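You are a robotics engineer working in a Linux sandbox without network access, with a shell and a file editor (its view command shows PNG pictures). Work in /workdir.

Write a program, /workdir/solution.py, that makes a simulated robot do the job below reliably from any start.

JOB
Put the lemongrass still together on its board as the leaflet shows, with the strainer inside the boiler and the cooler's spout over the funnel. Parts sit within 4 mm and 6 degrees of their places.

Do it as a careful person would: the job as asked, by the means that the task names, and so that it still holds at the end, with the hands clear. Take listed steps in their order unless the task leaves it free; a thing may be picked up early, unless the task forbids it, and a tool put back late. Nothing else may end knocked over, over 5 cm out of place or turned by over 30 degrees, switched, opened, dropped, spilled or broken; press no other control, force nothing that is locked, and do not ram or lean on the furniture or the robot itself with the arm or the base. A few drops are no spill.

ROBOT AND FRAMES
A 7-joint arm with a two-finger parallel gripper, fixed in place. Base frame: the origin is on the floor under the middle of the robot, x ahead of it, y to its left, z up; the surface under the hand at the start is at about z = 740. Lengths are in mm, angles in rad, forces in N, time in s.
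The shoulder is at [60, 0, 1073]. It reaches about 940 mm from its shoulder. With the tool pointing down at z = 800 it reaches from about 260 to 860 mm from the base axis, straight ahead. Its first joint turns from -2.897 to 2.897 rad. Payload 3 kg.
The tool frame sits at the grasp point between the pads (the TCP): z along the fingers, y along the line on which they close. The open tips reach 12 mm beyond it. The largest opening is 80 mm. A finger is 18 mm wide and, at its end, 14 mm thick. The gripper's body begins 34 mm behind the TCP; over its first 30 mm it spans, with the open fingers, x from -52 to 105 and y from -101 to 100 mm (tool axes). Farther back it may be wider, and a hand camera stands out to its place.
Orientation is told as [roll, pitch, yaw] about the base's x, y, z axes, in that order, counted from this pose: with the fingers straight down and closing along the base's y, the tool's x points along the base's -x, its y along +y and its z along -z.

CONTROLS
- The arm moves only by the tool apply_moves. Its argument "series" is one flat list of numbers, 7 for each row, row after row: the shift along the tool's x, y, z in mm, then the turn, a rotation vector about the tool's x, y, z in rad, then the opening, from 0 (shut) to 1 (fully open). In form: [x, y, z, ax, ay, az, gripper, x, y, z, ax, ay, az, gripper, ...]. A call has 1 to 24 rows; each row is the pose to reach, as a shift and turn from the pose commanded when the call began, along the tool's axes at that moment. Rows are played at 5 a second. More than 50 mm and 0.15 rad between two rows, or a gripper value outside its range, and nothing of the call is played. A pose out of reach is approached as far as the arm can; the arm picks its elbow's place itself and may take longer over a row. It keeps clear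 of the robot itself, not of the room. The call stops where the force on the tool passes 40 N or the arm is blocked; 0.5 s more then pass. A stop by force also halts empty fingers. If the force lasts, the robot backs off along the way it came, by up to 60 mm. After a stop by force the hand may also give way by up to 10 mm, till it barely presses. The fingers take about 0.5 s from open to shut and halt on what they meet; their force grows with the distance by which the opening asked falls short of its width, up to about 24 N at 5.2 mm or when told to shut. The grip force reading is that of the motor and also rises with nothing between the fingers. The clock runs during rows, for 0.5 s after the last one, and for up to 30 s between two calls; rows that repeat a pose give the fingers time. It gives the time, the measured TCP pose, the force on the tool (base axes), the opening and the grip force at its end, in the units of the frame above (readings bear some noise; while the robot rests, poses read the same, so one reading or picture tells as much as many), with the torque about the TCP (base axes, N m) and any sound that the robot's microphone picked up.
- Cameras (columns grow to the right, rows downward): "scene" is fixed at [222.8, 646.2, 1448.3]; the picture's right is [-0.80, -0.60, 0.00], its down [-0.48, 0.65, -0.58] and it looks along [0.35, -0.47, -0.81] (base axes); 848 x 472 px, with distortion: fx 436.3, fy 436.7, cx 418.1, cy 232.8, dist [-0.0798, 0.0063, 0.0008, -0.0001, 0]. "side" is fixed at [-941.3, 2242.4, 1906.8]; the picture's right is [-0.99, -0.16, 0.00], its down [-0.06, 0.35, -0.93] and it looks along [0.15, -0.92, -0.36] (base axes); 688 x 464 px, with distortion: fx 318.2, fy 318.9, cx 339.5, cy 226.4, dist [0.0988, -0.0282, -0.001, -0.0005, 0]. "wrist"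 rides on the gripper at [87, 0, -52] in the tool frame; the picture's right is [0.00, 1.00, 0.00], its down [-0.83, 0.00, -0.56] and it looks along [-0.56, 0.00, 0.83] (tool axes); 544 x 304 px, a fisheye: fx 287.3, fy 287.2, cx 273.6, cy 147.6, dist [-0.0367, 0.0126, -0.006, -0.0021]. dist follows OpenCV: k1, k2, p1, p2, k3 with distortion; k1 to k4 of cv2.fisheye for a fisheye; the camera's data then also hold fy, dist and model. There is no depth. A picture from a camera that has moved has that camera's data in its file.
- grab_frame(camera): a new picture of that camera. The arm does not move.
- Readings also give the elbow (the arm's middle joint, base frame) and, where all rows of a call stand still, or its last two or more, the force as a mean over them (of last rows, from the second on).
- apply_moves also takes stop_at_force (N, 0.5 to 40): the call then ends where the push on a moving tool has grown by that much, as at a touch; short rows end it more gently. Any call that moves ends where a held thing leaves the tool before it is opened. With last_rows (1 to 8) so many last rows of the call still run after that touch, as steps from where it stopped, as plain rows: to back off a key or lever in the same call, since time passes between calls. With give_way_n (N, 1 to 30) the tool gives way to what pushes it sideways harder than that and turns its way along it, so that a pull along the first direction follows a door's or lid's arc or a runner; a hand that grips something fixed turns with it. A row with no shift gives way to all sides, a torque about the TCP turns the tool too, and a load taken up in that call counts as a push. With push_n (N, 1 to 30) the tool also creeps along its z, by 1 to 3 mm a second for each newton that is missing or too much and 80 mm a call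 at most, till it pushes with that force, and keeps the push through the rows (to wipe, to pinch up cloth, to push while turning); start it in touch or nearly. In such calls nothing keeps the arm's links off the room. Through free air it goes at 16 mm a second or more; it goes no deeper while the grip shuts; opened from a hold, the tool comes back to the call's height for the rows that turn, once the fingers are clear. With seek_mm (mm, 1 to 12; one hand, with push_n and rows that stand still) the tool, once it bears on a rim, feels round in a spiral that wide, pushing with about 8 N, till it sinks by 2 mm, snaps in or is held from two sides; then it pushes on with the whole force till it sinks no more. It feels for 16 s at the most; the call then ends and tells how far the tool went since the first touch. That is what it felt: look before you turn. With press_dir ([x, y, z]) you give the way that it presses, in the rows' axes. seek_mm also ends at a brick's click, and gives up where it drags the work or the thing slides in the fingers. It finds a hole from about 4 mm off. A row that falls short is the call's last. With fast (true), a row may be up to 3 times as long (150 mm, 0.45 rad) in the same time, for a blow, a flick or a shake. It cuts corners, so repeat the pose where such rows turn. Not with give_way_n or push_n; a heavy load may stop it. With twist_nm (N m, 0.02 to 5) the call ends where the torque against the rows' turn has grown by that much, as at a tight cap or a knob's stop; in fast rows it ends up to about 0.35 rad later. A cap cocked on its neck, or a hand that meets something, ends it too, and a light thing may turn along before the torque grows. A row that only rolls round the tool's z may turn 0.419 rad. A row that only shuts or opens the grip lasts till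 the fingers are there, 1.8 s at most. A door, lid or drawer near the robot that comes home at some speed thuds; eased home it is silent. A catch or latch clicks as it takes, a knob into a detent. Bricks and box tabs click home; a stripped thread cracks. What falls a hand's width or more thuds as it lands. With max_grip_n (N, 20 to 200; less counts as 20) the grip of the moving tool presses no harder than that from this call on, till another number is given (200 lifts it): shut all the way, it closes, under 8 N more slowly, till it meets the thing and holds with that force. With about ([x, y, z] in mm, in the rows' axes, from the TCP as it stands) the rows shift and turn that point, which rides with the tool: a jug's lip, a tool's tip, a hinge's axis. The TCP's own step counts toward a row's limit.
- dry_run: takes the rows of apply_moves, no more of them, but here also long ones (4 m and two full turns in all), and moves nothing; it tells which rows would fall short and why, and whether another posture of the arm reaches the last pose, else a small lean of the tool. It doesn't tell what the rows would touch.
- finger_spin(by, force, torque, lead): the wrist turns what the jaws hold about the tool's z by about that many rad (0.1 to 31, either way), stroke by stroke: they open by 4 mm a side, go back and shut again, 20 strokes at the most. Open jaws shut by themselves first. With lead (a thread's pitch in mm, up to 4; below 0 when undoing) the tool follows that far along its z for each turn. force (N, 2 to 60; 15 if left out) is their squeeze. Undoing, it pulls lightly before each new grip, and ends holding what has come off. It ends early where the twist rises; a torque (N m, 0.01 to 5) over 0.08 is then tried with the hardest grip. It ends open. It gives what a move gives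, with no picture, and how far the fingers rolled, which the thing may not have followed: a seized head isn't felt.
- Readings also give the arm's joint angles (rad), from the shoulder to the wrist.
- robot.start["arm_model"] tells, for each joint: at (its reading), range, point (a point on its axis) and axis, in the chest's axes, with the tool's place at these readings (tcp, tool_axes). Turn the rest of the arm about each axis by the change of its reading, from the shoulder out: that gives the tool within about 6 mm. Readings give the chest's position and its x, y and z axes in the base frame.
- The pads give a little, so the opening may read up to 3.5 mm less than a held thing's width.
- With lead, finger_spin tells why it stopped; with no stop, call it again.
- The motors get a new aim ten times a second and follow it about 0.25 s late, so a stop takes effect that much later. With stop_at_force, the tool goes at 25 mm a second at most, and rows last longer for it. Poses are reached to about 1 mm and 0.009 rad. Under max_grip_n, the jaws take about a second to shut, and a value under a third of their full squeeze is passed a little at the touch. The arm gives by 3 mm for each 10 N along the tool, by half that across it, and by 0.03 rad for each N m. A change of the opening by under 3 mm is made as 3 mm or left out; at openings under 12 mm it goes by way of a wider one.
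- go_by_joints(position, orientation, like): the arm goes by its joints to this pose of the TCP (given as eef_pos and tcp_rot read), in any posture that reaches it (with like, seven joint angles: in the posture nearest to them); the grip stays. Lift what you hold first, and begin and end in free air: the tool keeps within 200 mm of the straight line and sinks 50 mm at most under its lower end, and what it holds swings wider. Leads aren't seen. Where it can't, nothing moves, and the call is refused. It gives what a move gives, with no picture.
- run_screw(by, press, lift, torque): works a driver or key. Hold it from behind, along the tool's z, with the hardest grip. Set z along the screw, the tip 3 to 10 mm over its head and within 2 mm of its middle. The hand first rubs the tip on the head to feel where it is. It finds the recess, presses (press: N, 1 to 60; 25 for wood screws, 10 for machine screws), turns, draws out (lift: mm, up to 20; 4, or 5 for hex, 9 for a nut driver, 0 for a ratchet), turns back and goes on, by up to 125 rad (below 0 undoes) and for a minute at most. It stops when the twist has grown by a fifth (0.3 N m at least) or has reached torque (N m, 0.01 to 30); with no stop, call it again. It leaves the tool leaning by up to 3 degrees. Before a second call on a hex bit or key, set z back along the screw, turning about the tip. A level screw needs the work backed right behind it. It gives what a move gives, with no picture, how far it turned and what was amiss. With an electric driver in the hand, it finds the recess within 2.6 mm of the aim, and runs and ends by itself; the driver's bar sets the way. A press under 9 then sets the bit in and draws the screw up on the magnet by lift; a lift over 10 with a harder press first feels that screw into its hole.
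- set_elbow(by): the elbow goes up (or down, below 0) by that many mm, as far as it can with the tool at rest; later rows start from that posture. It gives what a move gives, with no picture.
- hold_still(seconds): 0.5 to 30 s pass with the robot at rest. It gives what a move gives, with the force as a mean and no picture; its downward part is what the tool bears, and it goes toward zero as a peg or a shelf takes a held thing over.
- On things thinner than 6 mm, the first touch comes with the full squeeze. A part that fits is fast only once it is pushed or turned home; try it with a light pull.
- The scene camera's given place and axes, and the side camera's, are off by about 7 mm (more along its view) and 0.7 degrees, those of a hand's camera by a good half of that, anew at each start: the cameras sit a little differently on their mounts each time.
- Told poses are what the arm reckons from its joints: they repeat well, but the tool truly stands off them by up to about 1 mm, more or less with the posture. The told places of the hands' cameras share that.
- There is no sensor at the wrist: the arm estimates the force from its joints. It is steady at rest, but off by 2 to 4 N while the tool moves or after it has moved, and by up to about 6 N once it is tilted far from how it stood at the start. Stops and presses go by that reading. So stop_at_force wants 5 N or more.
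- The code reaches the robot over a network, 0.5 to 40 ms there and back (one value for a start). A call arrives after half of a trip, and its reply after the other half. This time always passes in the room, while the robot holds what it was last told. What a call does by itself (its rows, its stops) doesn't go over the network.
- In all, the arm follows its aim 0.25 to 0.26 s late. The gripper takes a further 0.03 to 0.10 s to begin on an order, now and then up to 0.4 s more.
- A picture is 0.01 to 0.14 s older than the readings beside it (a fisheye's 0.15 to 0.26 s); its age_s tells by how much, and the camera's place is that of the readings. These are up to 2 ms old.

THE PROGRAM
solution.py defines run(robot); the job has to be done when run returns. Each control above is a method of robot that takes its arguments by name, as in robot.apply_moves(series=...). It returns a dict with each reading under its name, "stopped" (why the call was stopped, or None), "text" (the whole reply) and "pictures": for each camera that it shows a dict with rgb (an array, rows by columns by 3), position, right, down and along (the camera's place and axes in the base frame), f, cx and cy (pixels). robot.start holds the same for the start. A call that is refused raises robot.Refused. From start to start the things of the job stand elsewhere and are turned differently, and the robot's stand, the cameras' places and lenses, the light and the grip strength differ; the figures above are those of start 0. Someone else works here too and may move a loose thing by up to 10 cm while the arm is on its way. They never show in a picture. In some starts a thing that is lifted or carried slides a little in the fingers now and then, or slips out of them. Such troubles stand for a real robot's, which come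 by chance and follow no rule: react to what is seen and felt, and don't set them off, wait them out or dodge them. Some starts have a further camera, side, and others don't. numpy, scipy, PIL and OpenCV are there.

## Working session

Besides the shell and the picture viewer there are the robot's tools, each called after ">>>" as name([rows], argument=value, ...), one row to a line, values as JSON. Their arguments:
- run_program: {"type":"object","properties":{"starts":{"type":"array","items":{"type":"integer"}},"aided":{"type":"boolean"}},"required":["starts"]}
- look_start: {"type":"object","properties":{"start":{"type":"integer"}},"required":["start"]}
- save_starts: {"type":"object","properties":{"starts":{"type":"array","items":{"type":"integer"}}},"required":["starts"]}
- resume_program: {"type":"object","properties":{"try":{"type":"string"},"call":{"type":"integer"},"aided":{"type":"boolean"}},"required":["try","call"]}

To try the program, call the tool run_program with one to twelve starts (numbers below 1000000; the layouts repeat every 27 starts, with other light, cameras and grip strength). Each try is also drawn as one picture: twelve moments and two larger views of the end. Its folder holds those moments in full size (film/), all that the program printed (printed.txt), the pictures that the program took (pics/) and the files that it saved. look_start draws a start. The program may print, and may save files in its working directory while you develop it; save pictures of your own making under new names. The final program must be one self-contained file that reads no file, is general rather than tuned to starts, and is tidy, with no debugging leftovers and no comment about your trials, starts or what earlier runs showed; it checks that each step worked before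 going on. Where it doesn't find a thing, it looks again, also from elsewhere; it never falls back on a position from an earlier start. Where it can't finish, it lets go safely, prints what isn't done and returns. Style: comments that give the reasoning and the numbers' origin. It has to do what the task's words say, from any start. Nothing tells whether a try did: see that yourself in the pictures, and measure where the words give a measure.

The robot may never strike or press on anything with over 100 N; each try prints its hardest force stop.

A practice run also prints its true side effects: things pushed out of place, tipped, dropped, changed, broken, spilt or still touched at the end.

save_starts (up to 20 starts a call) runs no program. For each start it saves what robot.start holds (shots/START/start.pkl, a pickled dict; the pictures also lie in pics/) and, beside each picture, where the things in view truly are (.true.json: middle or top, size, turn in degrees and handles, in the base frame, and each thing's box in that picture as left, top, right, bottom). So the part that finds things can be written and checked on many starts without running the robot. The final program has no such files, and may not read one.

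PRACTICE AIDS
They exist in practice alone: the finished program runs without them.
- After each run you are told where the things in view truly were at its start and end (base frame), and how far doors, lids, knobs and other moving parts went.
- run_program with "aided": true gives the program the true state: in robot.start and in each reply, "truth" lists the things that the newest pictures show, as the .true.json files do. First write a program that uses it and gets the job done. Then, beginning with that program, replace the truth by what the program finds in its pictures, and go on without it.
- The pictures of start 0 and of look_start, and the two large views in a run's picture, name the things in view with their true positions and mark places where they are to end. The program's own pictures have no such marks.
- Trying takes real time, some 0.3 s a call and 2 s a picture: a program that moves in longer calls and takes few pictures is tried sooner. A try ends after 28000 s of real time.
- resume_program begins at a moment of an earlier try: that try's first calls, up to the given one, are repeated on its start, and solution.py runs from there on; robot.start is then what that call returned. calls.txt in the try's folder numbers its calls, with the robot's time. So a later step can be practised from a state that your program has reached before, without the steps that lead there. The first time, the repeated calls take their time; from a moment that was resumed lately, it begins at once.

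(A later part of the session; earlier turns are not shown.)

```bash
cd /workdir; cat src/40_vision.py src/45_find.py
```

```text
# ----------------------------------------------------------------------------
# Pictures of the wrist camera, and fitting shapes to their edges.
# ----------------------------------------------------------------------------

def sample(image, pixels):
    """The image's values at any array of (column, row) places."""
    flat = pixels.reshape(-1, 2).astype(np.float32)
    padded = np.resize(flat, (-(-len(flat) // 512) or 1, 512, 2)) if len(flat) else np.zeros((1, 1, 2), np.float32)
    values = cv2.remap(image, padded, None, cv2.INTER_LINEAR)
    return values.reshape(-1, *image.shape[2:])[:len(flat)].reshape(*pixels.shape[:-1], *image.shape[2:])


class View:
    """One picture.  `mount` is shared by all views: how the camera truly sits."""

    def __init__(self, picture, tool, opening, mount, load=()):
        self.rgb = picture["rgb"].astype(np.float32)
        left, _, right = np.linalg.svd(np.array([picture[k] for k in ("right", "down", "along")]).T)
        self.told = pose(picture["position"], left @ right)
        self.focal = np.array([picture["f"], picture["fy"]])
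        self.centre = np.array([picture["cx"], picture["cy"]])
        self.bend = np.append(np.array(picture["dist"])[::-1], 1.0)
        self.tool, self.mount, self.load = tool, mount, list(load)
        self.free = self.unobstructed(opening)

    @property
    def camera(self):
        return self.told @ self.mount

    def lens(self, local):
        """Pixels of points in the camera's frame (OpenCV's fisheye model)."""
        across = np.hypot(local[..., 0], local[..., 1]) + 1e-9
        angle = np.arctan2(across, local[..., 2])
        reach = angle * np.polyval(self.bend, np.minimum(angle, 1.2) ** 2)
        return local[..., :2] * (reach / across)[..., None] * self.focal + self.centre

    def project(self, points):
        return self.lens(carry(inverse(self.camera), points))

    def rays(self, pixels):
        """Directions in the base frame in which some pixels look."""
        flat = (pixels - self.centre) / self.focal
        angle = reach = np.linalg.norm(flat, axis=1, keepdims=True) + 1e-9
        for _ in range(5):
            angle = reach / np.polyval(self.bend, angle ** 2)
        return np.hstack([flat / reach * np.sin(angle), np.cos(angle)]) @ self.camera[:3, :3].T

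    def unobstructed(self, opening):
        """1 where the picture shows the room, 0 on the fingers and the dark corners."""
        rows, columns = self.rgb.shape[:2]
        free = np.zeros((rows, columns), np.uint8)
        cv2.circle(free, tuple(int(c) for c in self.centre), int(self.focal[0] * 1.0), 1, -1)
        for side in (-1, 1):
            for near, far in zip(FINGER, FINGER[1:]):
                corners = [(x * half, side * (opening / 2 + y), z)
                           for z, half, *ys in (near, far) for x in (-1, 1) for y in ys]
                hull = cv2.convexHull(self.project(carry(self.tool, corners)).astype(np.int32))
                cv2.fillConvexPoly(free, hull, 0)
        return cv2.erode(free, np.ones((7, 7), np.uint8), borderValue=0).astype(np.float32)

    def grain(self):
        """Per pixel, the doubled direction of the edge there, of length up to 1."""
        smooth = cv2.GaussianBlur(self.rgb, (0, 0), 0.7)
        dx, dy = (cv2.Sobel(smooth, cv2.CV_32F, k, 1 - k) / 8 for k in (1, 0))
        xx, yy, xy = (dx * dx).sum(-1), (dy * dy).sum(-1), (dx * dy).sum(-1)
        return np.dstack([xx - yy, 2 * xy]) * (self.free / (xx + yy + 8.0 ** 2))[..., None]

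    def tints(self):
        """Per pixel: blue against red, green against both, and brightness, all as logarithms."""
        red, green, blue = np.log(cv2.GaussianBlur(self.rgb, (0, 0), 0.8) + 8).transpose(2, 0, 1)
        return np.dstack([blue - red, green - (red + blue) / 2, (red + green + blue) / 3])

    def outline(self, shape, place, others=(), pitch=3.0):
        """The shape's visible edge points (own frame), their pixels and normals."""
        eye = carry(inverse(place), self.camera[:3, 3])
        spacing = pitch * np.linalg.norm(eye - shape.middle) / self.focal[0]
        points, directions = shape.edges(eye, spacing)
        world = carry(place, points)
        pixels = self.project(world)
        tangent = self.project(carry(place, points + directions)) - pixels
        keep = (sample(self.free, pixels) > 0.99) & (np.linalg.norm(tangent, axis=1) > 0.3 * pitch / spacing)
        for other, where in [*others, *self.load]:
            if other is shape:
                continue
            back = inverse(where)
            keep[keep] = ~other.hides(carry(back, world[keep]), carry(back, self.camera[:3, 3]), slack=-0.7)
        return points[keep], pixels[keep], unit(tangent[keep][:, ::-1] * [1, -1])

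    def agreement(self, pixels, normals):
        """Near 1 where the picture has an edge with that normal, 0 on average elsewhere."""
        doubled = np.stack([normals[..., 0] ** 2 - normals[..., 1] ** 2, 2 * normals[..., 0] * normals[..., 1]], -1)
        return (sample(self.grain, pixels) * doubled).sum(-1)

    def edge_near(self, pixels, normals, reach):
        """How far along each normal the likeliest edge lies, and how clear it is (0 to 1)."""
        steps = np.arange(-reach - 1.0, reach + 1.01, 0.25)
        across = pixels[:, None] + steps[:, None] * normals[:, None]
        along = normals[:, None, ::-1] * [1, -1]
        colours = sum(sample(self.rgb, across + k * along) for k in (-1, 0, 1)) / 3
        slope = np.linalg.norm(colours[:, 6:] - colours[:, :-6], axis=-1) / 1.5
        before, here, after, steps = slope[:, :-2], slope[:, 1:-1], slope[:, 2:], steps[4:-4]
        merit = np.where((here >= before) & (here > after), np.sqrt(here), 0) * np.exp(-(steps / reach) ** 2)
        best = np.arange(len(pixels)), merit.argmax(1)
        before, here, after = before[best], here[best], after[best]
        fine = 0.125 * (after - before) / np.maximum(2 * here - before - after, 1e-6)
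        return steps[best[1]] + np.clip(fine, -0.2, 0.2), np.clip((here - 5) / 15, 0, 1) * (merit[best] > 0)


class Portrait:
    """All the edges that one picture shows on a thing, to be fitted like a shape from about the same place.

    A held part is so near the camera that its drawn outline, which is a little off, would mislead.
    """

    error = 0.0

    def __init__(self, view, shape, place):
        self.middle = shape.middle
        lines = cv2.Canny(cv2.GaussianBlur(view.rgb, (0, 0), 0.8).astype(np.uint8), 25, 50, L2gradient=True)
        pixels = np.argwhere(lines * view.free > 0)[::2, ::-1].astype(float)
        angle = np.arctan2(*sample(view.grain, pixels).T[::-1]) / 2
        normals = np.column_stack([np.cos(angle), np.sin(angle)])
        pixels += view.edge_near(pixels, normals, 1.0)[0][:, None] * normals
        rays, beside = (view.rays(pixels + k * normals[:, ::-1] * [1, -1]) @ place[:3, :3] for k in (0, 1))
        along = carry(inverse(place), view.camera[:3, 3]) + np.arange(20, 220)[:, None] * rays[:, None]
        room = shape.distance(along).clip(0)
        on = room.min(1) < 1
        self.points, self.directions = along[on, room[on].argmin(1)], unit(beside - rays)[on]

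    def edges(self, eye, spacing):
        return self.points, self.directions


def nudged(matrix, change, pivot):
    """A pose shifted by change[:3] and turned by change[3:] about a pivot, in the base frame."""
    spin = turn(change[3:])
    return pose(pivot + spin @ (matrix[:3, 3] - pivot) + change[:3], spin @ matrix[:3, :3])


def edge_equations(view, shape, place, others, reach, pivot, axes=np.eye(3)):
    """Weighted rows of a least-squares step: by the thing's pose, by the camera's mount, and the gaps."""
    points, pixels, normals = view.outline(shape, place, others)
    # An edge counts as met within 0.8 px, or within the shape's own error where that shows larger.
    coarse = max(1, shape.error * view.focal[0] / np.linalg.norm(carry(place, shape.middle) - view.camera[:3, 3]) / 0.8)
    gap, clear = view.edge_near(pixels, normals, max(reach, 1.5 * coarse))
    world = carry(place, points)
    local = carry(inverse(view.camera), world)
    by_local = np.stack([((view.lens(local + 0.1 * axis) - pixels) * normals).sum(1) / 0.1 for axis in np.eye(3)], 1)
    by_world = by_local @ view.camera[:3, :3].T
    by_pose = np.hstack([by_world @ axes, np.cross(world - pivot, by_world) @ axes])
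    by_mount = -np.hstack([by_local, np.cross(local, by_local)])
    # Neighbouring points err alike, so a long outline counts for less than its points' number.
    weight = np.sqrt(clear / (1 + (gap / (0.3 * reach * coarse)) ** 2) / (0.4 ** 2 + 0.08 ** 2 * len(gap))) / coarse
    hits = clear * (np.abs(gap) < 0.8 * coarse)
    return by_pose * weight[:, None], by_mount * weight[:, None], gap * weight, hits


def fit(shape, guess, views, freedom, others=(), axes=np.eye(3), reaches=(3, 2, 1.5, 1.5)):
    """Draw a pose to the edges in some views.

    freedom: how far the guess may be off, along and about the three axes.
    Returns the pose and the share of the outline that lies on edges.
    """
    place, total = guess, np.zeros(6)
    prior = np.diag(1 / np.maximum(freedom, 1e-6))
    for reach in reaches:
        pivot = carry(place, shape.middle)
        rows, _, gaps, hits = (np.concatenate(part) for part in zip(
            *(edge_equations(view, shape, place, others, reach, pivot, axes) for view in views)))
        change = np.linalg.lstsq(np.vstack([rows, prior]), np.append(gaps, -prior @ total), rcond=None)[0]
        total += change
        place = nudged(place, np.append(axes @ change[:3], axes @ change[3:]), pivot)
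    return place, hits.sum() / (len(hits) + 10)


def slide(shape, guess, views, span, step, others=(), axes=np.eye(3)[:2]):
    """The shift of a pose, within a span along some axes, that fits the edges best, and its score."""
    line = np.arange(-span, span + 0.01, step)
    shifts = np.stack(np.meshgrid(*[line] * len(axes)), -1).reshape(-1, len(axes))
    score, count = np.zeros(len(shifts)), 0
    for view in views:
        points, _, normals = view.outline(shape, guess, others, pitch=4.0)
        score += view.agreement(view.project(carry(guess, points) + (shifts @ axes)[:, None]), normals).sum(1)
        count += len(points)
    best = score.argmax()
    return shifted(guess, shifts[best] @ axes), score[best] / (count + 10)


def calibrate(sightings, mount):
    """Find the camera's true seat from things seen in several views; changes mount in place.

    sightings: lists [shape, pose, views, others, freedom]; the poses are improved too.
    """
    total = np.zeros((len(sightings) + 1, 6))
    freedom = np.array([s[4] for s in sightings] + [[4, 4, 4, 0.01, 0.01, 0.01]])  # the maker's tolerance
    prior = np.diag(1 / np.maximum(freedom.ravel(), 1e-6))
    for reach in (5, 4, 3, 2, 1.5, 1.5):
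        rows, gaps = [prior], [-prior @ total.ravel()]
        for k, (shape, place, views, others, _) in enumerate(sightings):
            for view in views:
                by_pose, by_mount, gap, _ = edge_equations(view, shape, place, others, reach, place[:3, 3])
                row = np.zeros((len(gap), total.size))
                row[:, 6 * k:6 * k + 6], row[:, -6:] = by_pose, by_mount
                rows.append(row)
                gaps.append(gap)
        change = np.linalg.lstsq(np.vstack(rows), np.concatenate(gaps), rcond=None)[0].reshape(-1, 6)
        total += change
        for sighting, step in zip(sightings, change):
            sighting[1] = nudged(sighting[1], step, sighting[1][:3, 3])
        mount[:] = mount @ pose(change[-1, :3], turn(change[-1, 3:]))

# ----------------------------------------------------------------------------
# Finding things: patches that are not background propose places, edges confirm them.
# ----------------------------------------------------------------------------

# Middle and spread of the backgrounds' tints, counted from the table's, which takes out the light's colour.
BLUE = (0.0, 0.0, -0.05), (0.06, 0.03, 0.3)
WOOD = (-0.86, -0.03, -0.14), (0.16, 0.025, 0.16)
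WOODEN = ("board", "block")
CELL = 5.0


def table_tints(views):
    """The table is the bluest large surface in view."""
    tints = np.vstack([view.tints[view.free > 0][::7] for view in views])
    return np.median(tints[tints[:, 0] > np.percentile(tints[:, 0], 92) - 0.12], axis=0)


def likeness(view, surface, blue):
    """Per pixel, 1 within two spreads of a surface's tints, fading to 0 at three."""
    middle, spread = np.float32(surface)
    return np.clip(3 - np.linalg.norm((view.tints - blue - middle) / spread, axis=-1), 0, 1)


def covered(view, at):
    """1 where the picture shows one of these things."""
    mask = np.zeros(view.free.shape, np.uint8)
    for name, place in at.items():
        cv2.fillConvexPoly(mask, cv2.convexHull(view.project(carry(place, SHAPES[name].skin)).astype(np.int32)), 1)
    return cv2.dilate(mask, np.ones((5, 5), np.uint8)).astype(np.float32)


@functools.cache
def filling(name):
    """Points spread through a thing."""
    shape = SHAPES[name]
    points = np.random.default_rng(0).uniform(shape.skin.min(0), shape.skin.max(0), (60000, 3))
    return points[shape.distance(points) < 0]


def overlap(name, place, at):
    """The share of a thing that a pose would put well inside other things."""
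    points = carry(place, filling(name)[:200])
    return sum(np.mean(SHAPES[other].distance(carry(inverse(at[other]), points)) < -2) for other in at)


def near(name, place, spots, distance):
    return any(np.linalg.norm(carry(place, SHAPES[name].middle) - spot) < distance for spot in spots)


def resting(name, places, level):
    """Poses raised or lowered until the thing touches a level."""
    lowest = (places[..., 2, :3] @ SHAPES[name].skin.T).min(-1) + places[..., 2, 3]
    return shifted(places, np.multiply.outer(level - lowest, UP))


def stances(name, tumbled):
    """For each way in which a thing may rest on the table or on wood, its poses as it is turned round."""
    if not tumbled:
        return [pose(axes=about(2, np.radians(np.arange(0, 360, 360 if is_round(name) else 6))))]
    # The cooler may lie on any side, the pipe on two; the pipe is thin, so it is turned in finer steps.
    tilts = np.radians(np.arange(15, 181, 15) if is_round(name) else [75, 90, 105])
    rolls = np.radians({"cooler": np.arange(0, 360, 45), "pipe": [90, 270]}.get(name, [0]))
    turns = about(2, np.radians(np.arange(0, 360, 6 if name == "pipe" else 15)))
    found = stances(name, False)
    for tilt, roll in itertools.product(tilts, rolls):
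        axes = turns @ about(1, tilt) @ about(2, roll)
        found.append(resting(name, pose(-axes @ SHAPES[name].middle, axes), 0.0))
    return found + [shifted(turned, 18 * UP) for turned in found]


def relief(name, stance, layers, half):
    """Cells (x, y, layer) of a thing's upper surface, and cells as high in a band round it."""
    cells = np.rint(carry(stance, filling(name)) / CELL - [0, 0, 0.5]).astype(int) + [half, half, 0]
    top = np.full((2 * half + 1, 2 * half + 1), -1, np.float32)
    np.maximum.at(top, tuple(cells[:, :2].T), cells[:, 2].clip(0))
    band = np.where(cv2.dilate(top, np.ones((3, 3))) < 0, cv2.dilate(top, np.ones((7, 7))), -1)
    for heights in (top, band):
        places = np.argwhere((heights >= 0) & (heights < layers))
        places = np.random.default_rng(0).permutation(places)[:100]
        yield np.column_stack([places, heights[tuple(places.T)].astype(int)])


class Space:
    """Cells of the room over a rectangle of the table, and where they fall in some views."""

    def __init__(self, views, blue, frame, half, height):
        self.frame, self.views = frame, views
        lines = [np.arange(0, height + 1, CELL)] + [np.arange(-h, h + 1, CELL) for h in half]
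        self.cells = carry(frame, np.stack(np.meshgrid(*lines, indexing="ij"), -1)[..., [1, 2, 0]])
        self.seen = []
        for view in views:
            pixels = view.project(self.cells.reshape(-1, 3)).astype(np.float32)
            inside = np.flatnonzero(sample(view.free, pixels) > 0.99)
            self.seen.append((inside, pixels[inside], likeness(view, BLUE, blue), likeness(view, WOOD, blue)))

    def bare(self, at):
        """For each cell, the share of the views in which it shows the table or the known things' wood."""
        sums = np.zeros((self.cells[..., 0].size, 2), np.float32)
        for view, (inside, pixels, table, wood) in zip(self.views, self.seen):
            counts = 1 - covered(view, {name: at[name] for name in at if name not in WOODEN})
            bare = np.maximum(table, wood * covered(view, {name: at[name] for name in at if name in WOODEN}))
            sums[inside] += sample(np.dstack([bare * counts, counts]), pixels)
        return ((sums[:, 0] + 0.3) / (sums[:, 1] + 0.5)).reshape(self.cells.shape[:3])

    def propose(self, name, tumbled, at):
        """Scores and poses, the best first: where a thing's top hides the background and its surroundings don't."""
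        half = int(np.linalg.norm(SHAPES[name].skin, axis=1).max() / CELL) + 12
        filled = 1 - np.pad(self.bare(at), ((0, 0), (half, half), (half, half)), mode="edge")
        rows, columns = self.cells.shape[1:3]
        found, middles = [], [carry(at[other], SHAPES[other].middle) for other in at if other in PARTS]
        for turns in stances(name, tumbled):
            score = np.zeros((len(turns), rows, columns), np.float32)
            for k, stance in enumerate(turns):
                for cells, weight in zip(relief(name, stance, len(filled), half), (1.0, -0.8)):
                    score[k] += weight / len(cells) * sum(filled[z, x:x + rows, y:y + columns] for x, y, z in cells)
            peaks = (score == ndimage.maximum_filter(score, 5, mode=("wrap", "nearest", "nearest"))) & (score > 0.1)
            found += [(score[k, x, y], (0, x, y), turns[k]) for k, x, y in np.argwhere(peaks)]
        for score, cell, stance in sorted(found, key=lambda entry: -entry[0]):
            place = pose(self.cells[cell], self.frame[:3, :3]) @ stance
            if overlap(name, place, at) < 0.25 and not near(name, place, middles, 25):  # nor in another's hollow
                yield score, place


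def find_table(views, blue):
    """The table top's frame (x along it, y away from the robot) and half its length and depth."""
    space = Space(views, blue, upright(400, 0, TABLE), (1000, 1300), 0)
    labels, _ = ndimage.label(ndimage.binary_opening(space.bare({})[0] > 0.62, iterations=2))
    top = space.cells[0, labels == np.bincount(labels[labels > 0]).argmax(), :2]
    middle, size, angle = cv2.minAreaRect(top.astype(np.float32))
    yaw = np.radians(angle) + np.pi / 2 * (size[1] > size[0])
    yaw += np.pi * (np.dot(middle, [-np.sin(yaw), np.cos(yaw)]) < 0)
    return upright(*middle, TABLE, yaw), np.array([max(size), min(size)]) / 2


def clearest(views, name, place, others, least=0.0):
    """Up to four views that show most of a thing's outline, and at least that share of the thing."""
    points = carry(place, SHAPES[name].skin[::10])
    shares = [np.mean(sample(view.free, view.project(points)) > 0.99) for view in views]
    sizes = [share / np.linalg.norm(points.mean(0) - view.camera[:3, 3]) for share, view in zip(shares, views)]
    views = [views[k] for k in np.argsort(sizes)[-7:] if shares[k] > least]
    counts = [len(view.outline(SHAPES[name], place, others, pitch=6.0)[0]) for view in views]
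    best = np.argsort(counts)[-4:]
    return [views[k] for k in best] if sum(counts[k] for k in best) > 12 + 6 * len(best) else []  # not mere slivers


def confirm(name, guess, views, at, tumbled):
    """Fit a rough pose to the edges; returns the score and the pose."""
    shape, others = SHAPES[name], [(SHAPES[other], at[other]) for other in at]
    views = clearest(views, name, guess, others)
    if not views:
        return 0.0, guess
    span = 24 if name == "leaflet" else 12
    place, _ = slide(shape, guess, views, span, span / 8, others)
    tipping = 0.15 * tumbled
    freedom = [4, 4, 4 * (name in PARTS), tipping, tipping, 0.15 * (tumbled or not is_round(name))]
    place, score = fit(shape, place, views, freedom, others, reaches=(6, 4, 3, 2, 1.5))
    return score * (overlap(name, place, at) < 0.15), place


def settled(name, place, at):
    """A fitted pose without the small errors that the table and a flat foot rule out."""
    if name == "stand" and lean(place) > 2:  # a ring fits as well upside down, and is too squat to land so
        place = place @ pose(2 * SHAPES[name].middle, about(0, np.pi))
    if lean(place) < 0.06:
        place = upright(*place[:3, 3], heading(place))
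    down = resting(name, place, TABLE)
    if name not in PARTS or place[2, 3] - down[2, 3] > 10:
        return place
    if "block" in at and overlap(name, down, {"block": at["block"]}) and lean(place) == 0:
        return shifted(down, UP * HOLE_FLOOR)
    on_wood = overlap(name, down, {wood: at[wood] for wood in WOODEN if wood in at})
    return place if on_wood or place[2, 3] - down[2, 3] > 6 else down


def askew(name, place):
    """A pose and others that are tipped from it by twice as much as a fit can make up for."""
    steps = (0, -0.15, 0.15)
    turns = itertools.product(steps, steps, [0] if is_round(name) else steps) if name in PARTS else [(0, 0, 0)]
    return [nudged(place, np.array([0, 0, 0, *spin]), carry(place, SHAPES[name].middle)) for spin in turns]


def find(name, space, at, tumbled=False, guesses=(), barred=()):
    """The score and pose of a thing's best fit among some guesses and the places that a space proposes.

    barred: spots that have been looked at closely before.
    """
    def merit(entry):
        return entry[1] * (1 + entry[0])

    fresh = (entry for entry in itertools.chain([(0.7, guess) for guess in guesses], space.propose(name, tumbled, at))
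             if not near(name, entry[1], barred, 40))
    fits = [(likely, *confirm(name, guess, space.views, at, tumbled))
            for likely, guess in itertools.islice(fresh, len(guesses) + (40 if tumbled else 8))]
    if tumbled:  # with all six ways free, one fit seldom goes the whole way
        fits += [(likely, *confirm(name, place, space.views, at, True)) for likely, _, place in sorted(fits, key=merit)[-3:]]
    return max(fits, key=merit, default=(0, 0.0, None))[1:]
```

```bash
cd /workdir; cat src/50_arm.py src/60_plan.py
```

```text
# ----------------------------------------------------------------------------
# The arm: where it reaches, what room it needs, and moving it.
# ----------------------------------------------------------------------------

# From robot.start["arm_model"]: the links' lengths, and the wrist's place behind and beside the TCP.
SHOULDER = np.array([60.0, 0.0, 1073.0])
UPPER_ARM, FOREARM, WRIST_BACK, WRIST_ASIDE = 326.6, 392.8, 207.0, 88.0
FOREARM_KINK = 0.21                   # between the forearm's own axis and the line from elbow to wrist
HANGING = np.diag([-1.0, 1.0, -1.0])  # the tool's axes at zero roll, pitch and yaw
CAMERA_AT, CAMERA_ALONG = np.array([87.0, 0, -52]), unit(np.array([-0.56, 0, 0.83]))  # in the tool's frame

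Posture = collections.namedtuple("Posture", "elbow wrist left roll spare")


def tool_axes(roll, pitch, yaw):
    return about(2, yaw) @ about(1, pitch) @ about(0, roll) @ HANGING


def tool_angles(tool):
    return Rotation.from_matrix(tool[:3, :3] @ HANGING).as_euler("xyz")


def posture(tools):
    """Roughly how the arm stands for a stack of tool poses; spare is below 0 where it should not go."""
    along = tools[:, :3, 2]
    flange = tools[:, :3, 3] - SHOULDER - WRIST_BACK * along
    aside = unit(flange - dot(flange, along)[:, None] * along)
    wrist = flange - WRIST_ASIDE * aside
    span, way = np.linalg.norm(wrist, axis=1), unit(wrist)
    # The arm's plane settles between the upright one and the one that holds the tool's axis.
    left = unit(np.cross(aside, along) + unit(np.cross(UP, way)))
    corner = np.arccos(np.clip((span ** 2 + FOREARM ** 2 - UPPER_ARM ** 2) / (2 * span * FOREARM), -1, 1))
    elbow = wrist + FOREARM * (np.sin(corner)[:, None] * np.cross(way, left) - np.cos(corner)[:, None] * way)
    bend = np.arctan2(dot(way, aside), dot(way, along)) - corner - FOREARM_KINK
    roll = wrap(np.arctan2(dot(aside, tools[:, :3, 1]), -dot(aside, tools[:, :3, 0])) + np.pi / 4) - np.pi / 4
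    # The true limits are a span of 212 to 719 mm, a bend from -0.58 and a roll of -3.65 to 2.08.
    spare = np.min([(712 - span) / 80, (span - 235) / 120, bend, roll + 3.45, 1.88 - roll], axis=0)
    return Posture(SHOULDER + elbow, SHOULDER + wrist, left, roll, spare)


def straight(start, end, count=40):
    share = np.linspace(0, 1, count)[:, None]
    spin = Rotation.from_matrix(end[:3, :3] @ start[:3, :3].T).as_rotvec()
    return pose(start[:3, 3] + share * (end - start)[:3, 3], turn(share * spin) @ start[:3, :3])


def swung(start, end, count=60):
    """A way round the shoulder on which the last joint turns evenly, so that it stays in range."""
    ends = []
    for tool, last_joint in zip((start, end), posture(np.array([start, end])).roll):
        x, y, z = tool[:3, 3] - WRIST_BACK * tool[:3, 2] - SHOULDER
        roll, pitch, yaw = tool_angles(tool)
        guess = np.arctan2(y, x) - last_joint
        ends.append([np.arctan2(y, x), np.hypot(x, y), z, roll, pitch, guess + wrap(yaw - guess)])
    bearing, radius, height, *angles = np.linspace(*ends, count).T
    axes = tool_axes(*angles)
    flange = SHOULDER + np.stack([radius * np.cos(bearing), radius * np.sin(bearing), height], 1)
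    return pose(flange + WRIST_BACK * axes[:, :, 2], axes)


def outward(bearing, radius, height, pitch=0.0):
    """A tool pose that faces away from the shoulder."""
    return pose((SHOULDER[0] + radius * np.cos(bearing), radius * np.sin(bearing), height), tool_axes(0, pitch, bearing))


def balls(low, high, radius):
    """Balls (x, y, z, radius) that fill a box."""
    lines = [np.linspace(a + radius, b - radius, int(np.ceil((b - a - 2 * radius) / (1.3 * radius))) + 1)
             if b - a > 2 * radius else [(a + b) / 2] for a, b in zip(low, high)]
    return np.stack(np.meshgrid(*lines, [radius]), -1).reshape(-1, 4)


# The hand in the tool's frame, measured from pictures of it.
HAND_BALLS = np.vstack([
    balls((-22, -102, -52), (22, 102, -34), 9),     # the body's face
    balls((-28, -102, -85), (28, 102, -50), 17),
    balls((-32, -104, -125), (32, 104, -70), 27),
    balls((-56, -18, -86), (-28, 18, -45), 10),     # the box on its back
    balls((78, -18, -88), (115, 18, -49), 10),      # the camera
    balls((30, -14, -104), (90, 14, -68), 14),      # and its stalk
    balls((-70, -70, -160), (70, 70, -112), 24),    # the flange
    balls((-50, -50, -300), (50, 50, -130), 50)])


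def finger_balls(opening):
    sections = np.vstack([np.linspace(a, b, count, endpoint=False)
                          for a, b, count in zip(FINGER, FINGER[1:], (4, 1, 2))] + [FINGER[-1]])
    return np.array([(x * half, side * (opening / 2 + y), z, 0) for z, half, inner, outer in sections
                     for x in (-1, 0, 1) for y in np.linspace(inner, outer, 4 if z > 10 else 2) for side in (-1, 1)])


def gaps(centres, radii, things):
    """For each row of balls, the least distance to things (shape, pose), as far as it is under 40 mm."""
    least = np.full(centres.shape[:-1], 40.0)
    radii = np.broadcast_to(radii, least.shape)
    middles = centres.mean(-2)
    spread = (np.linalg.norm(centres - middles[..., None, :], axis=-1) + radii).max(-1, initial=0)
    for shape, place in things:
        middle = carry(place, shape.middle)
        near = np.zeros(least.shape, bool)
        rows = np.linalg.norm(middles - middle, axis=-1) < spread + shape.radius + 40
        near[rows] = ((centres[rows] - middle) ** 2).sum(-1) < (shape.radius + radii[rows] + 40) ** 2
        if near.any():
            least[near] = np.minimum(least[near], shape.distance(carry(inverse(place), centres[near])) - radii[near])
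    return least.min(-1)


def riding_gaps(tools, riders, things):
    """Gaps of balls that ride with each of a stack of poses; a few hundred at a time, to spare memory."""
    return np.concatenate([gaps(riders[:, :3] @ some[:, :3, :3].transpose(0, 2, 1) + some[:, None, :3, 3], riders[:, 3], things)
                           for some in np.array_split(tools, len(tools) // 300 + 1)])


def arm_gaps(tools, things):
    """Gaps of the hand's body, the wrist and the forearm, whose flank runs along its left."""
    arm = posture(tools)
    forearm = np.linspace(arm.elbow, arm.wrist, 8, axis=1)
    flank = forearm[:, 4:] + 70 * arm.left[:, None]
    return np.minimum(riding_gaps(tools, HAND_BALLS, things), gaps(np.hstack([forearm, flank]), 62.0, things))


class Arm:
    """Plays paths of tool poses, and keeps the newest readings."""

    def __init__(self, robot):
        self.robot, self.opening = robot, 80.0
        self.read(robot.start)

    def read(self, reply):
        self.tool = pose(reply["eef_pos"], tool_axes(*reply["tcp_rot"]))
        self.width, self.joints = reply["width"], np.array(reply["joint angles"])
        self.force, self.stopped = np.array(reply["contact_force"]), reply["stopped"]

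    def play(self, tools, openings=None, **options):
        """One call.  Its rows count from the measured pose, which also makes up for a steady sag."""
        steps = inverse(self.tool) @ tools
        openings = np.full(len(steps), self.opening) if openings is None else openings
        rows = np.column_stack([steps[:, :3, 3], Rotation.from_matrix(steps[:, :3, :3]).as_rotvec(), openings / 80])
        self.read(self.robot.apply_moves(series=rows.ravel().tolist(), **options))
        off, turned = apart(self.tool, tools[-1])
        return not self.stopped and off < 4 and turned < 0.04

    def follow(self, path, stride=28.0, **options):
        """Go along a path, easing in and out so that nothing held is jerked; True if it got there."""
        lengths, angles = apart(path[1:], path[:-1])
        progress = np.append(0, np.cumsum(np.maximum(lengths / stride, angles / 0.08) + 1e-6))
        calls = int(progress[-1] // 21) + 1
        share = np.linspace(0, 1, int(progress[-1] / calls) + 3)[1:]
        eased = np.append(share * share * (3 - 2 * share), 1.0)  # the last row twice, to settle
        for call in range(calls):
            marks = np.minimum((call + eased) / calls * progress[-1], progress[-1])
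            places = np.stack([np.interp(marks, progress, line) for line in path[:, :3, 3].T], 1)
            axes = Slerp(progress, Rotation.from_matrix(path[:, :3, :3]))(marks).as_matrix()
            rows = pose(places, axes)
            if not self.play(rows, **options) and not self.catch_up(rows[-1]):
                return False
        return True

    def catch_up(self, tool):
        """Close the small gap that a changing sag can leave at the end of a call."""
        distance, angle = apart(self.tool, tool)
        return not self.stopped and distance < 15 and angle < 0.12 and self.play(straight(self.tool, tool, 4)[[1, 2, 3, 3]])

    def slide_to(self, tool, **options):
        return self.follow(straight(self.tool, tool), **options)

    def creep_to(self, tool, stride, force):
        """Go slowly and stop at a touch; True if there was none."""
        while True:
            rows = int(apart(self.tool, tool)[0] / stride) + 1
            if not self.play(straight(self.tool, tool, rows + 1)[1:25], stop_at_force=force):
                return False
            if rows <= 24:
                return True

    def set_fingers(self, opening):
        self.opening = float(np.clip(opening, 0, 80))
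        self.play(np.array([self.tool] * 3))

    def shut_on(self, width):
        """Close in steps of 4 mm, since at full speed the finger that arrives first strikes a blow."""
        openings = np.append(np.arange(self.opening - 4, width - 4, -4).clip(0), [0, 0, 0])
        self.opening = 0.0
        self.play(np.array([self.tool] * len(openings)), openings)

    def wound_up(self):
        """With the upper arm near upright, joints 1 and 3 turn against each other until one runs out."""
        return abs(self.joints[2]) > 0.5

    def unwind(self):
        """Bring joint 3 back to its middle; the hand has to be in free air."""
        x, y, _ = self.tool[:3, 3] - WRIST_BACK * self.tool[:3, 2] - SHOULDER
        like = np.array([np.arctan2(y, x), self.joints[1], 0, self.joints[3], 0, *self.joints[5:]])
        self.read(self.robot.go_by_joints(position=self.tool[:3, 3].tolist(),
                                          orientation=tool_angles(self.tool).tolist(), like=like.tolist()))

# ----------------------------------------------------------------------------
# Choosing grips and ways.  Costs are plain numbers: about 3 is easy, 10 barely does.
# ----------------------------------------------------------------------------

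SPINS = pose(axes=about(2, np.radians(np.arange(0, 360, 15))))
STANDOFF = 80.0  # from this far back the camera looks straight at what the fingers will take
LIFT = 25.0      # draws a stem out of the drilled block with room to spare
ROOM = 20.0      # kept round the hand and its load on their way
# Where on the pads (tool x, z) the middle of a hold may lie: the deeper, the farther a part can slide.
PAD_SPOTS = [(0, -2), (0, 2.5), (0, 4.5), (0, 6.5), (0, 8), (-4, 2.5), (4, 2.5), (-4, 8), (4, 8)]

# cost: of taking and of leaving.  place: the part's pose.  tool: the tool's pose in the part's frame.
Grip = collections.namedtuple("Grip", "cost place tool width opening")
NO_GRIP = Grip(np.inf, None, None, 0, 0)


def backed(tools, distance):
    return tools @ pose((0, 0, -distance))


def spun(name, place):
    """A pose and those that are the same to a round part, one of them with its y axis level."""
    if not is_round(name):
        return place[None]
    bearing = np.arctan2(place[1, 2], place[0, 2]) if lean(place) > 0.01 else heading(place)
    return pose(place[:3, 3], about(2, bearing) @ about(1, lean(place))) @ SPINS


@functools.cache
def grips(name, spare):
    """For each hold, the tool's poses (in the part's frame) in which only the pads touch, and their costs."""
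    found, part = [], [(SHAPES[name], np.eye(4))]
    leans = pose(axes=tool_axes(0, np.radians(np.arange(-140, 141, 10)), 0))
    spots = np.insert(np.array(PAD_SPOTS, float), 1, 0, axis=1)
    for frame, width, worse, exact in PARTS[name].holds:
        tools = frame @ SPINS[:1 if is_round(name) else None, None, None] @ leans[:, None] @ pose(-spots)
        cost = np.broadcast_to(worse + (spots[:, 2] + 2 + abs(spots[:, 0])) / 5, tools.shape[:3])
        # The pads' flat ends some 4 mm behind the TCP; a band that lies across them there is rolled out.
        firm = np.broadcast_to((abs(leans[:, 2, 2, None]) > 0.8) | (spots[:, 2] > 0), cost.shape)
        tools, cost, opening = tools[firm], cost[firm], min(width + 2 * spare, 80)
        hand = np.vstack([finger_balls(opening), HAND_BALLS])
        for riders, back in (finger_balls(width + 6), 0), (hand, 0), (hand, 13), (hand, 30):
            clear = riding_gaps(backed(tools, back), riders, part) > 1.4
            tools, cost = tools[clear], cost[clear]
        found.append((tools, cost, width, opening, exact))
    return found


def stretch(tools, rise):
    """The cost of tool poses for the arm alone: infinite out of reach, and growing with the tool's lean."""
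    flat = tools.reshape(-1, 4, 4)
    slant = np.pi - lean(flat)
    cost, fair = np.full(len(flat), np.inf), slant < 1.45
    spare = np.min([posture(station).spare for station in
                    (flat[fair], backed(flat[fair], STANDOFF), shifted(flat[fair], UP * rise))], axis=0)
    cost[fair] = np.where(spare < 0, np.inf, 2 * np.exp(-abs(spare) / 0.15) + 2 * slant[fair])
    return cost.reshape(tools.shape[:-2])


def strain(places, grip, opening, rise, things, failed):
    """The cost of taking or leaving a part at poses; infinite where it won't do.

    The hand comes and goes along its own axis when empty, and straight up or down by `rise` when loaded.
    Poses like those in `failed` cost more, so that a second try differs from the first.
    """
    tools = places @ grip
    cost, fingers = stretch(tools, rise), finger_balls(opening)
    for distance, angle in (apart(tools, tool) for tool in failed):
        cost += 3 * np.exp(-(distance / 100) ** 2 - (angle / 0.4) ** 2)
    tight = np.zeros(cost.shape)
    for station in (tools, backed(tools, STANDOFF / 3), backed(tools, STANDOFF), shifted(tools, UP * rise)):
        alive = np.isfinite(cost + tight)
        body, tips = arm_gaps(station[alive], things), riding_gaps(station[alive], fingers, things)
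        tight[alive] = np.maximum(tight[alive], np.where((body < 3) | (tips < 1), np.inf,
                                                         6 * np.exp(-abs(body) / 10) + 3 * np.exp(-abs(tips) / 4)))
    alive = np.isfinite(cost + tight)
    eyes = (tools @ pose(CAMERA_AT))[alive][:, :3, 3]
    feet = np.broadcast_to(places, tools.shape)[alive][:, :3, 3]
    sight = gaps(np.linspace(eyes, feet, 20, axis=1)[:, :-2] + UP * rise, 0.0, things)
    tight[alive] += np.clip(1 - sight / 15, 0, 1.5) * 4  # the camera has to see where the part's foot goes
    return cost + tight


def best_grip(name, place, goals, things, failed=(), spare=9.0, for_seat=False):
    """The grip that suits best both for taking a part and for leaving it at one of some goals.

    spare: between each open finger and the part; 9 mm is more than a first look is ever off.
    """
    places, rise, best = spun(name, place), PARTS[name].rise, NO_GRIP
    for tools, own, width, opening, exact in grips(name, spare):
        if for_seat and not exact:
            continue
        bound = own + stretch(places @ tools[:, None], LIFT).min(1)
        fair = np.isfinite(bound)
        bound[fair] += stretch(goals @ tools[fair, None], rise).min(1)
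        order = np.argsort(bound)
        for batch in np.array_split(order, len(order) * (len(places) + len(goals)) // 200 + 1):
            batch = batch[bound[batch] < best.cost - 0.3]  # the easiest first, till none can beat the best
            if not len(batch):
                continue
            taking = strain(places, tools[batch, None], opening, LIFT, things, failed)
            cost = own[batch] + taking.min(1)
            fair = cost < best.cost
            cost[fair] += strain(goals, tools[batch[fair], None], opening, rise, things, failed).min(1)
            k = cost.argmin()
            if cost[k] < best.cost:
                best = Grip(cost[k], places[taking[k].argmin()], tools[batch[k]], width, opening)
    return best


def route(start, end, riders, things, risk=None):
    """Legs of a way between two poses that keeps the arm and what rides with it clear; or None.

    With a load, `risk` tells what dropping it would cost along a path, and the way stays as low as it can.
    """
    def room(path, among=things):
        return np.minimum(arm_gaps(path, among), riding_gaps(path, riders, among))

    def effort(path):
        lengths, angles = apart(path[1:], path[:-1])
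        return (np.maximum(lengths, 250 * angles) * (risk(path[1:]) if risk else 1)).sum()

    def harmless(leg):  # out of a tight spot, or into one, it gets no tighter
        rooms = [room(leg, [thing for thing in things if (thing[0] is Beyond) == flat]) for flat in (True, False)]
        spare = posture(leg).spare
        return all(clear.min() > min(clear[0], ROOM) - 4 for clear in rooms) and spare.min() > min(spare[0], 0) - 0.05

    def over(ground):
        """The lowest path with room above a line of poses, climbing by 2 in 1 at the most."""
        along = np.append(0, np.cumsum(np.linalg.norm(np.diff(ground[:, :2, 3], axis=0), axis=1) + 1))
        path = ground.copy()
        for _ in range(40):
            path[:, 2, 3] = (path[:, 2, 3] - 2 * abs(along - along[:, None])).max(1)
            lack = ROOM - room(path)
            if lack.max() <= 0:
                return path if posture(path).spare.min() > -0.05 else None
            path[lack > 0, 2, 3] += np.minimum(lack[lack > 0] + 4, 40)
        return None

    for pulls in (0, 0), (70, 0), (0, 70), (70, 70), (160, 160):  # towards the robot, from under what overhangs
        first, last = (shifted(tool, pull * unit((SHOULDER - tool[:3, 3]) * [1, 1, 0]) + pull * UP / 2)
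                       for tool, pull in zip((start, end), pulls))
        distance, angle = apart(first, last)
        middle = swung(first, last, int(distance / 15 + angle / 0.12) + 4)
        if risk:
            middle[1:-1, 2, 3] = TABLE + ROOM - (middle[1:-1, 2, :3] @ riders[:, :3].T).min(1)
        side = np.outer(np.sin(np.linspace(0, np.pi, len(middle))), unit(np.cross(UP, (last - first)[:3, 3])))
        ways = []
        for bulge in (0, 60, -60, 130, -130, 210, -210):
            path = over(shifted(middle, bulge * side)) if abs(bulge) <= distance and (risk or not ways) else None
            if path is not None:
                out, back = straight(start, path[0], 15), straight(end, path[-1], 15)
                if harmless(out) and harmless(back):
                    ways.append([out, path, back[::-1]])
        if ways:
            legs = min(ways, key=lambda legs: effort(np.vstack(legs)))
            return [leg for leg in legs if max(apart(leg, leg[0])[0].max(), 50 * apart(leg[0], leg[-1])[1]) > 0.5]
    return None
```

```bash
cd /workdir; cat src/70_scene.py
```

```text
# ----------------------------------------------------------------------------
# What is where: looking, and moving about among things.
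# ----------------------------------------------------------------------------

# Shares of an outline that lie on edges.  A thing in its place gives 0.45 to 0.85, another thing
# about 0.25, and the bare table under 0.1.
GONE, SEEN, SURE = 0.14, 0.3, 0.42
BETTER = 0.1  # by this much a new pose has to fit better than the known one to be believed
TALLEST = 120.0  # nothing but the leaflet and the still stands higher above the table
# The large things first, so that a small shape is not fitted into one of them.
SEARCH_ORDER = ("board", "leaflet", "block", "boiler", "dome", "stand", "cooler", "strainer", "lamp", "bottle",
                "funnel", "thermometer", "pipe")


class Trouble(Exception):
    """A step did not work as planned."""


class Scene:
    def __init__(self, robot):
        self.robot, self.arm = robot, Arm(robot)
        self.mount = np.eye(4)
        self.at = {}       # poses of the things that are found and not in the hand
        self.lost = {}     # where those were last that have to be sought
        self.done = set()  # the parts that are in their places
        self.faint = set()  # things that seemed gone and were not: they show poorly where they are
        self.held = self.in_hand = self.portrait = None
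        self.blue = self.table = self.half = None

    def others(self, *without):
        return {name: place for name, place in self.at.items() if name not in without}

    def things(self, *without):
        return [(SHAPES[name], place) for name, place in self.others(*without).items()]

    def bounds(self):
        """The table's top, raised over all that is not found yet, and the wall behind it."""
        unknown = len(self.at) + bool(self.held) < len(SHAPES)
        found = [(Beyond, pose((0, 0, TABLE + TALLEST * unknown)))]
        if self.table is not None:
            found.append((Beyond, self.table @ pose((0, self.half[1], 0), about(0, np.pi / 2))))
        return found

    def obstacles(self, *without):
        """What to keep clear of; a lost thing may still be about where it was."""
        return self.things(*without) + [(SHAPES[name], place) for name, place in self.lost.items()] + self.bounds()

    def inland(self, points):
        """How far points are from the table's edge."""
        return (self.half - abs(carry(inverse(self.table), points)[..., :2])).min(-1)

    def look(self):
        picture = self.robot.grab_frame(camera="wrist")["pictures"]["wrist"]
        load = [(SHAPES[self.held], self.arm.tool @ self.in_hand)] if self.held else []
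        return View(picture, self.arm.tool, self.arm.width, self.mount, load)

    def riders(self):
        """The fingers and what they hold, as balls in the tool's frame."""
        if not self.held:
            return finger_balls(max(self.arm.opening, self.arm.width))
        skin = carry(self.in_hand, SHAPES[self.held].skin[::3])
        return np.vstack([finger_balls(self.arm.width), np.column_stack([skin, np.zeros(len(skin))])])

    def risk(self, path):
        """What a fall of the held part would cost: more from high up, and far more near the table's edge."""
        middles = (path @ self.in_hand @ pose(SHAPES[self.held].middle))[:, :3, 3]
        return (middles[:, 2] - TABLE) / 30 + 20 * np.exp(-self.inland(middles).clip(-40) / 40)

    def way_to(self, tool):
        legs = route(self.arm.tool, tool, self.riders(), self.obstacles(), self.risk if self.held else None)
        if legs is None:
            raise Trouble("there is no clear way for the arm")
        return legs

    def follow(self, legs, **options):
        for leg in legs:
            if not self.arm.follow(leg, stride=20 if self.held else 28, **options):
                raise Trouble(f"the arm stopped short ({self.arm.stopped or 'out of reach'})")

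    def stand_back(self):
        """Go to free air, above even the leaflet.  A wound-up arm gets there only by some of the ways."""
        x, y, _ = self.arm.tool[:3, 3] - SHOULDER
        radii = (400, 620) if self.arm.joints[1] < 0 else (620, 400)  # so that the upper arm keeps its lean
        for aside, radius in itertools.product((0, 0.5, -0.5), radii):
            try:
                return self.follow(self.way_to(outward(np.arctan2(y, x) + aside, radius, TABLE + 380)))
            except Trouble:
                if self.arm.stopped:
                    raise
        raise Trouble("the arm cannot get back to free air")

    def travel(self, tool, opening=80.0):
        """Go somewhere with the empty hand; wide open, the fingers are farthest out of the picture."""
        if self.arm.wound_up() or riding_gaps(self.arm.tool[None], finger_balls(opening), self.obstacles())[0] < 10:
            self.stand_back()
        if self.arm.wound_up():
            self.arm.unwind()
        self.arm.opening = opening
        self.follow(self.way_to(tool))

    def viewpoints(self, target, distance, subject):
        """Tool poses with room, from which the camera looks at a point unhindered."""
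        pitch, yaw = (a.ravel() for a in np.meshgrid(np.radians([0, 15, -15, 30]), np.radians(np.arange(0, 360, 20))))
        axes = tool_axes(0 * pitch, pitch, yaw)
        tools = pose(target - axes @ (distance * CAMERA_ALONG + CAMERA_AT), axes)
        things, eyes = self.obstacles(), (tools @ pose(CAMERA_AT))[:, :3, 3]
        sight = gaps(np.linspace(target + 30 * unit(eyes - target), eyes, 30, axis=1), 0.0, self.things(*subject))
        room = np.minimum(arm_gaps(tools, things), riding_gaps(tools, finger_balls(80), things))
        return tools[(posture(tools).spare > 0.1) & (room > ROOM + 5) & (sight > 3)]

    def look_around(self, target, distance, count, subject=()):
        """Pictures of a point from places as far apart as can be."""
        for farther in (1, 1.25, 1.6, 2):
            tools = self.viewpoints(target, distance * farther, subject)
            if len(tools) >= 3 * count:
                break
        if not len(tools):
            raise Trouble("there is no place to look from")
        chosen = [np.argmin(apart(tools, self.arm.tool)[1])]
        while len(chosen) < min(count, len(tools)):
            chosen.append(np.argmax(np.min([np.minimum(apart(tools, tools[k])[1], 1.6) for k in chosen], axis=0)
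                                    - 0.05 * apart(tools, tools[chosen[0]])[1]))
        views = []
        for tool in sorted(tools[chosen], key=lambda tool: -posture(tool[None]).roll[0]):
            self.travel(tool)
            views.append(self.look())
        return views

    def sweep(self, bearings, radius, height, pitch):
        """Pictures from high up along an arc round the shoulder."""
        views = []
        for bearing in bearings:
            self.travel(outward(bearing, radius, height, pitch))
            views.append(self.look())
        return views

    def overview(self, turn):
        """Pictures of the whole table, from other places at each turn."""
        corners = carry(self.table, np.array([[1, -0.4, 0], [-1, -0.4, 0]]) * np.append(self.half, 0)) - SHOULDER
        bearings = np.linspace(*np.arctan2(corners[:, 1], corners[:, 0]), 5 + turn % 2)
        return self.sweep(bearings, (640, 500, 570)[turn % 3], TABLE + 350, (0.3, 0.2, 0.0)[turn % 3])

    def search_table(self, views, names, tumbled=False):
        space = Space(views, self.blue, self.table, self.half, TALLEST)
        for name in names:
            if name not in self.at:
                score, place = find(name, space, self.at, tumbled and name in PARTS)
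                if score > (SURE if name in PARTS else SEEN):
                    self.at[name] = settled(name, place, self.at)

    def calibrate(self, views):
        names = [name for name in self.at if name != "leaflet"]
        sightings = [[SHAPES[name], self.at[name], views, self.things(name), [5, 5, 0.3, 0, 0, 0.05 * (not is_round(name))]]
                     for name in names]
        calibrate(sightings, self.mount)
        self.at.update((name, sighting[1]) for name, sighting in zip(names, sightings))

    def survey(self):
        """Find the table, then the board, which also shows how the camera sits, then all else."""
        self.arm.slide_to(pose((*self.arm.tool[:2, 3], TABLE + 390), self.arm.tool[:3, :3]))
        views = self.sweep(np.radians(np.arange(85, -66, -30)), 370, TABLE + 390, 0.2)
        self.blue = table_tints(views)
        self.table, self.half = find_table(views, self.blue)
        calibrated = False
        for turn in range(3):
            views += self.overview(turn)
            self.table, self.half = find_table(views, self.blue)
            self.search_table(views, ("board", "leaflet"))
            if "board" not in self.at or "leaflet" not in self.at:
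                continue
            if not calibrated:
                views += self.look_around(carry(self.at["board"], (0, 0, 40)), 290, 4, ["board"])
                self.calibrate(views)
                self.calibrate(views)
                calibrated = True
            self.search_table(views, SEARCH_ORDER, tumbled=turn == 2)
            if len(self.at) < len(SHAPES) and "block" in self.at:  # small parts hardly stand out against its wood
                views += self.look_around(carry(self.at["block"], (0, 0, 20)), 280, 3, ["block"])
                self.search_table(views, SEARCH_ORDER)
            if len(self.at) == len(SHAPES):
                return self.calibrate(views)
        raise Trouble("not found: " + ", ".join(name for name in SHAPES if name not in self.at))

    def locate(self, name, views, span=8.0):
        """Update where a thing rests; False if it is not near where it was."""
        shape, others, place = SHAPES[name], self.things(name), self.at[name]
        freedom = [1, 1, 0, 0, 0, 0 if is_round(name) and lean(place) < 0.01 else 0.02]
        moved, better = fit(shape, slide(shape, place, views, span, span / 8, others)[0], views, freedom, others)
        place, score = fit(shape, place, views, freedom, others)
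        if better > max(score + BETTER, SEEN):
            place, score = moved, better
        self.score = score
        if score > SEEN:
            self.at[name] = place
        return score > (GONE if name in self.faint else SEEN)

    def score_in_place(self, name, views):
        """How well a thing fits where it is known to be; NaN if too little of it is in view."""
        place, others = self.at[name], self.things(name)
        views = clearest(views, name, place, others, least=0.6)
        return fit(SHAPES[name], place, views, [1, 1, 0, 0, 0, 0], others, reaches=(2, 1.5))[1] if views else np.nan

    def notice(self, views):
        """Count the loose things as lost that the views should show and don't."""
        for name in sorted(set(self.at) - self.done - self.faint - {"leaflet", "block"}):
            if self.score_in_place(name, views) < GONE:
                self.lose(name)

    def examine(self, name, views):
        """True if a part of the still is seen unmoved; else update its pose, or count it as lost."""
        score = self.score = self.score_in_place(name, views)
        better, moved = confirm(name, self.at[name], views, self.others(name), True)
        if better > max(score + 1.5 * BETTER, SURE):
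            self.at[name] = moved
            return False
        if score < (GONE if name in self.faint else SEEN):
            self.lose(name)
        return score > SEEN

    def study(self, name):
        """Look at a part from several sides and fit all of its pose, also which way round it is."""
        views = self.look_around(carry(self.at[name], SHAPES[name].middle), 210, 4, [name])
        turns = SPINS[:1] if is_round(name) else SPINS[::12 if name == "pipe" else 1]
        score, place = max((confirm(name, guess, views, self.others(name), True) for guess in self.at[name] @ turns),
                           key=lambda entry: entry[0])
        self.score = score
        if score < SEEN:
            self.lose(name)
            raise Trouble(f"the {name} is not where it was")
        self.at[name] = settled(name, place, self.at)

    def lose(self, name):
        self.lost[name] = self.at.pop(name)
        self.done.discard(name)

    def seek(self, name, views, guesses):
        """Find a thing that was moved or has fallen: the whole table's views name a spot, a close look decides."""
        shape, tried, best = SHAPES[name], [], (0.0, None)
        for turn in range(1, 7):
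            space = Space(views, self.blue, self.table, self.half, TALLEST)
            _, place = find(name, space, self.at, name in PARTS, guesses, tried)
            if place is not None:
                tried.append(carry(place, shape.middle))
                close = self.look_around(tried[-1], 180 + 0.7 * shape.radius, 4)
                spot = pose((*tried[-1][:2], TABLE), self.table[:3, :3])
                space = Space(close, self.blue, spot, np.full(2, 60 + shape.radius), TALLEST)
                best = max(best, find(name, space, self.at, name in PARTS, askew(name, place)), key=lambda entry: entry[0])
                views = views + close
            self.score = best[0]
            if best[0] > (SURE if turn < 3 else SEEN):
                self.at[name] = settled(name, best[1], self.at)
                unmoved = np.all(np.less(misfit(name, best[1], self.lost.pop(name)), (4, 0.15)))
                return (self.faint.add if unmoved else self.faint.discard)(name)
            views = views + self.overview(turn)
        raise Trouble(f"the {name} is nowhere to be seen")

    def check_hand(self, view):
        """Update how the held part sits: it can slide down between the pads, or swing about them."""
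        tool, view.load = view.tool, []
        down = unit(tool[2, 1] * tool[:3, 1] - UP)
        axes = np.column_stack([down, tool[:3, 1], np.cross(down, tool[:3, 1])])

        def fitted(guess):
            return fit(self.portrait, guess, [view], [1, 0.3, 0.5, 0.01, 0.02, 0.01], axes=axes, reaches=(2, 1.5))

        place, score = fitted(tool @ self.in_hand)
        best = max(score + BETTER, SEEN)
        # A swing ends, at the latest, with the part's middle under the pads.
        sink, _, aside = (carry(place, self.portrait.middle) - tool[:3, 3]) @ axes
        for swing in np.linspace(0, np.arctan2(aside, sink) * (abs(aside) > 12), 30):
            guess = shifted(tool @ pose(axes=about(1, swing)) @ self.in_hand, 6 * down)
            moved, score = fitted(slide(self.portrait, guess, [view], 8, 0.25, axes=axes.T[:1])[0])
            if score - BETTER * (swing != 0) > best:
                place, best = moved, score
            if best > SURE or abs(aside) <= 12:
                break
        self.score = best
        if best > SURE:
            self.in_hand = inverse(tool) @ place
        view.load = [(SHAPES[self.held], tool @ self.in_hand)]
```

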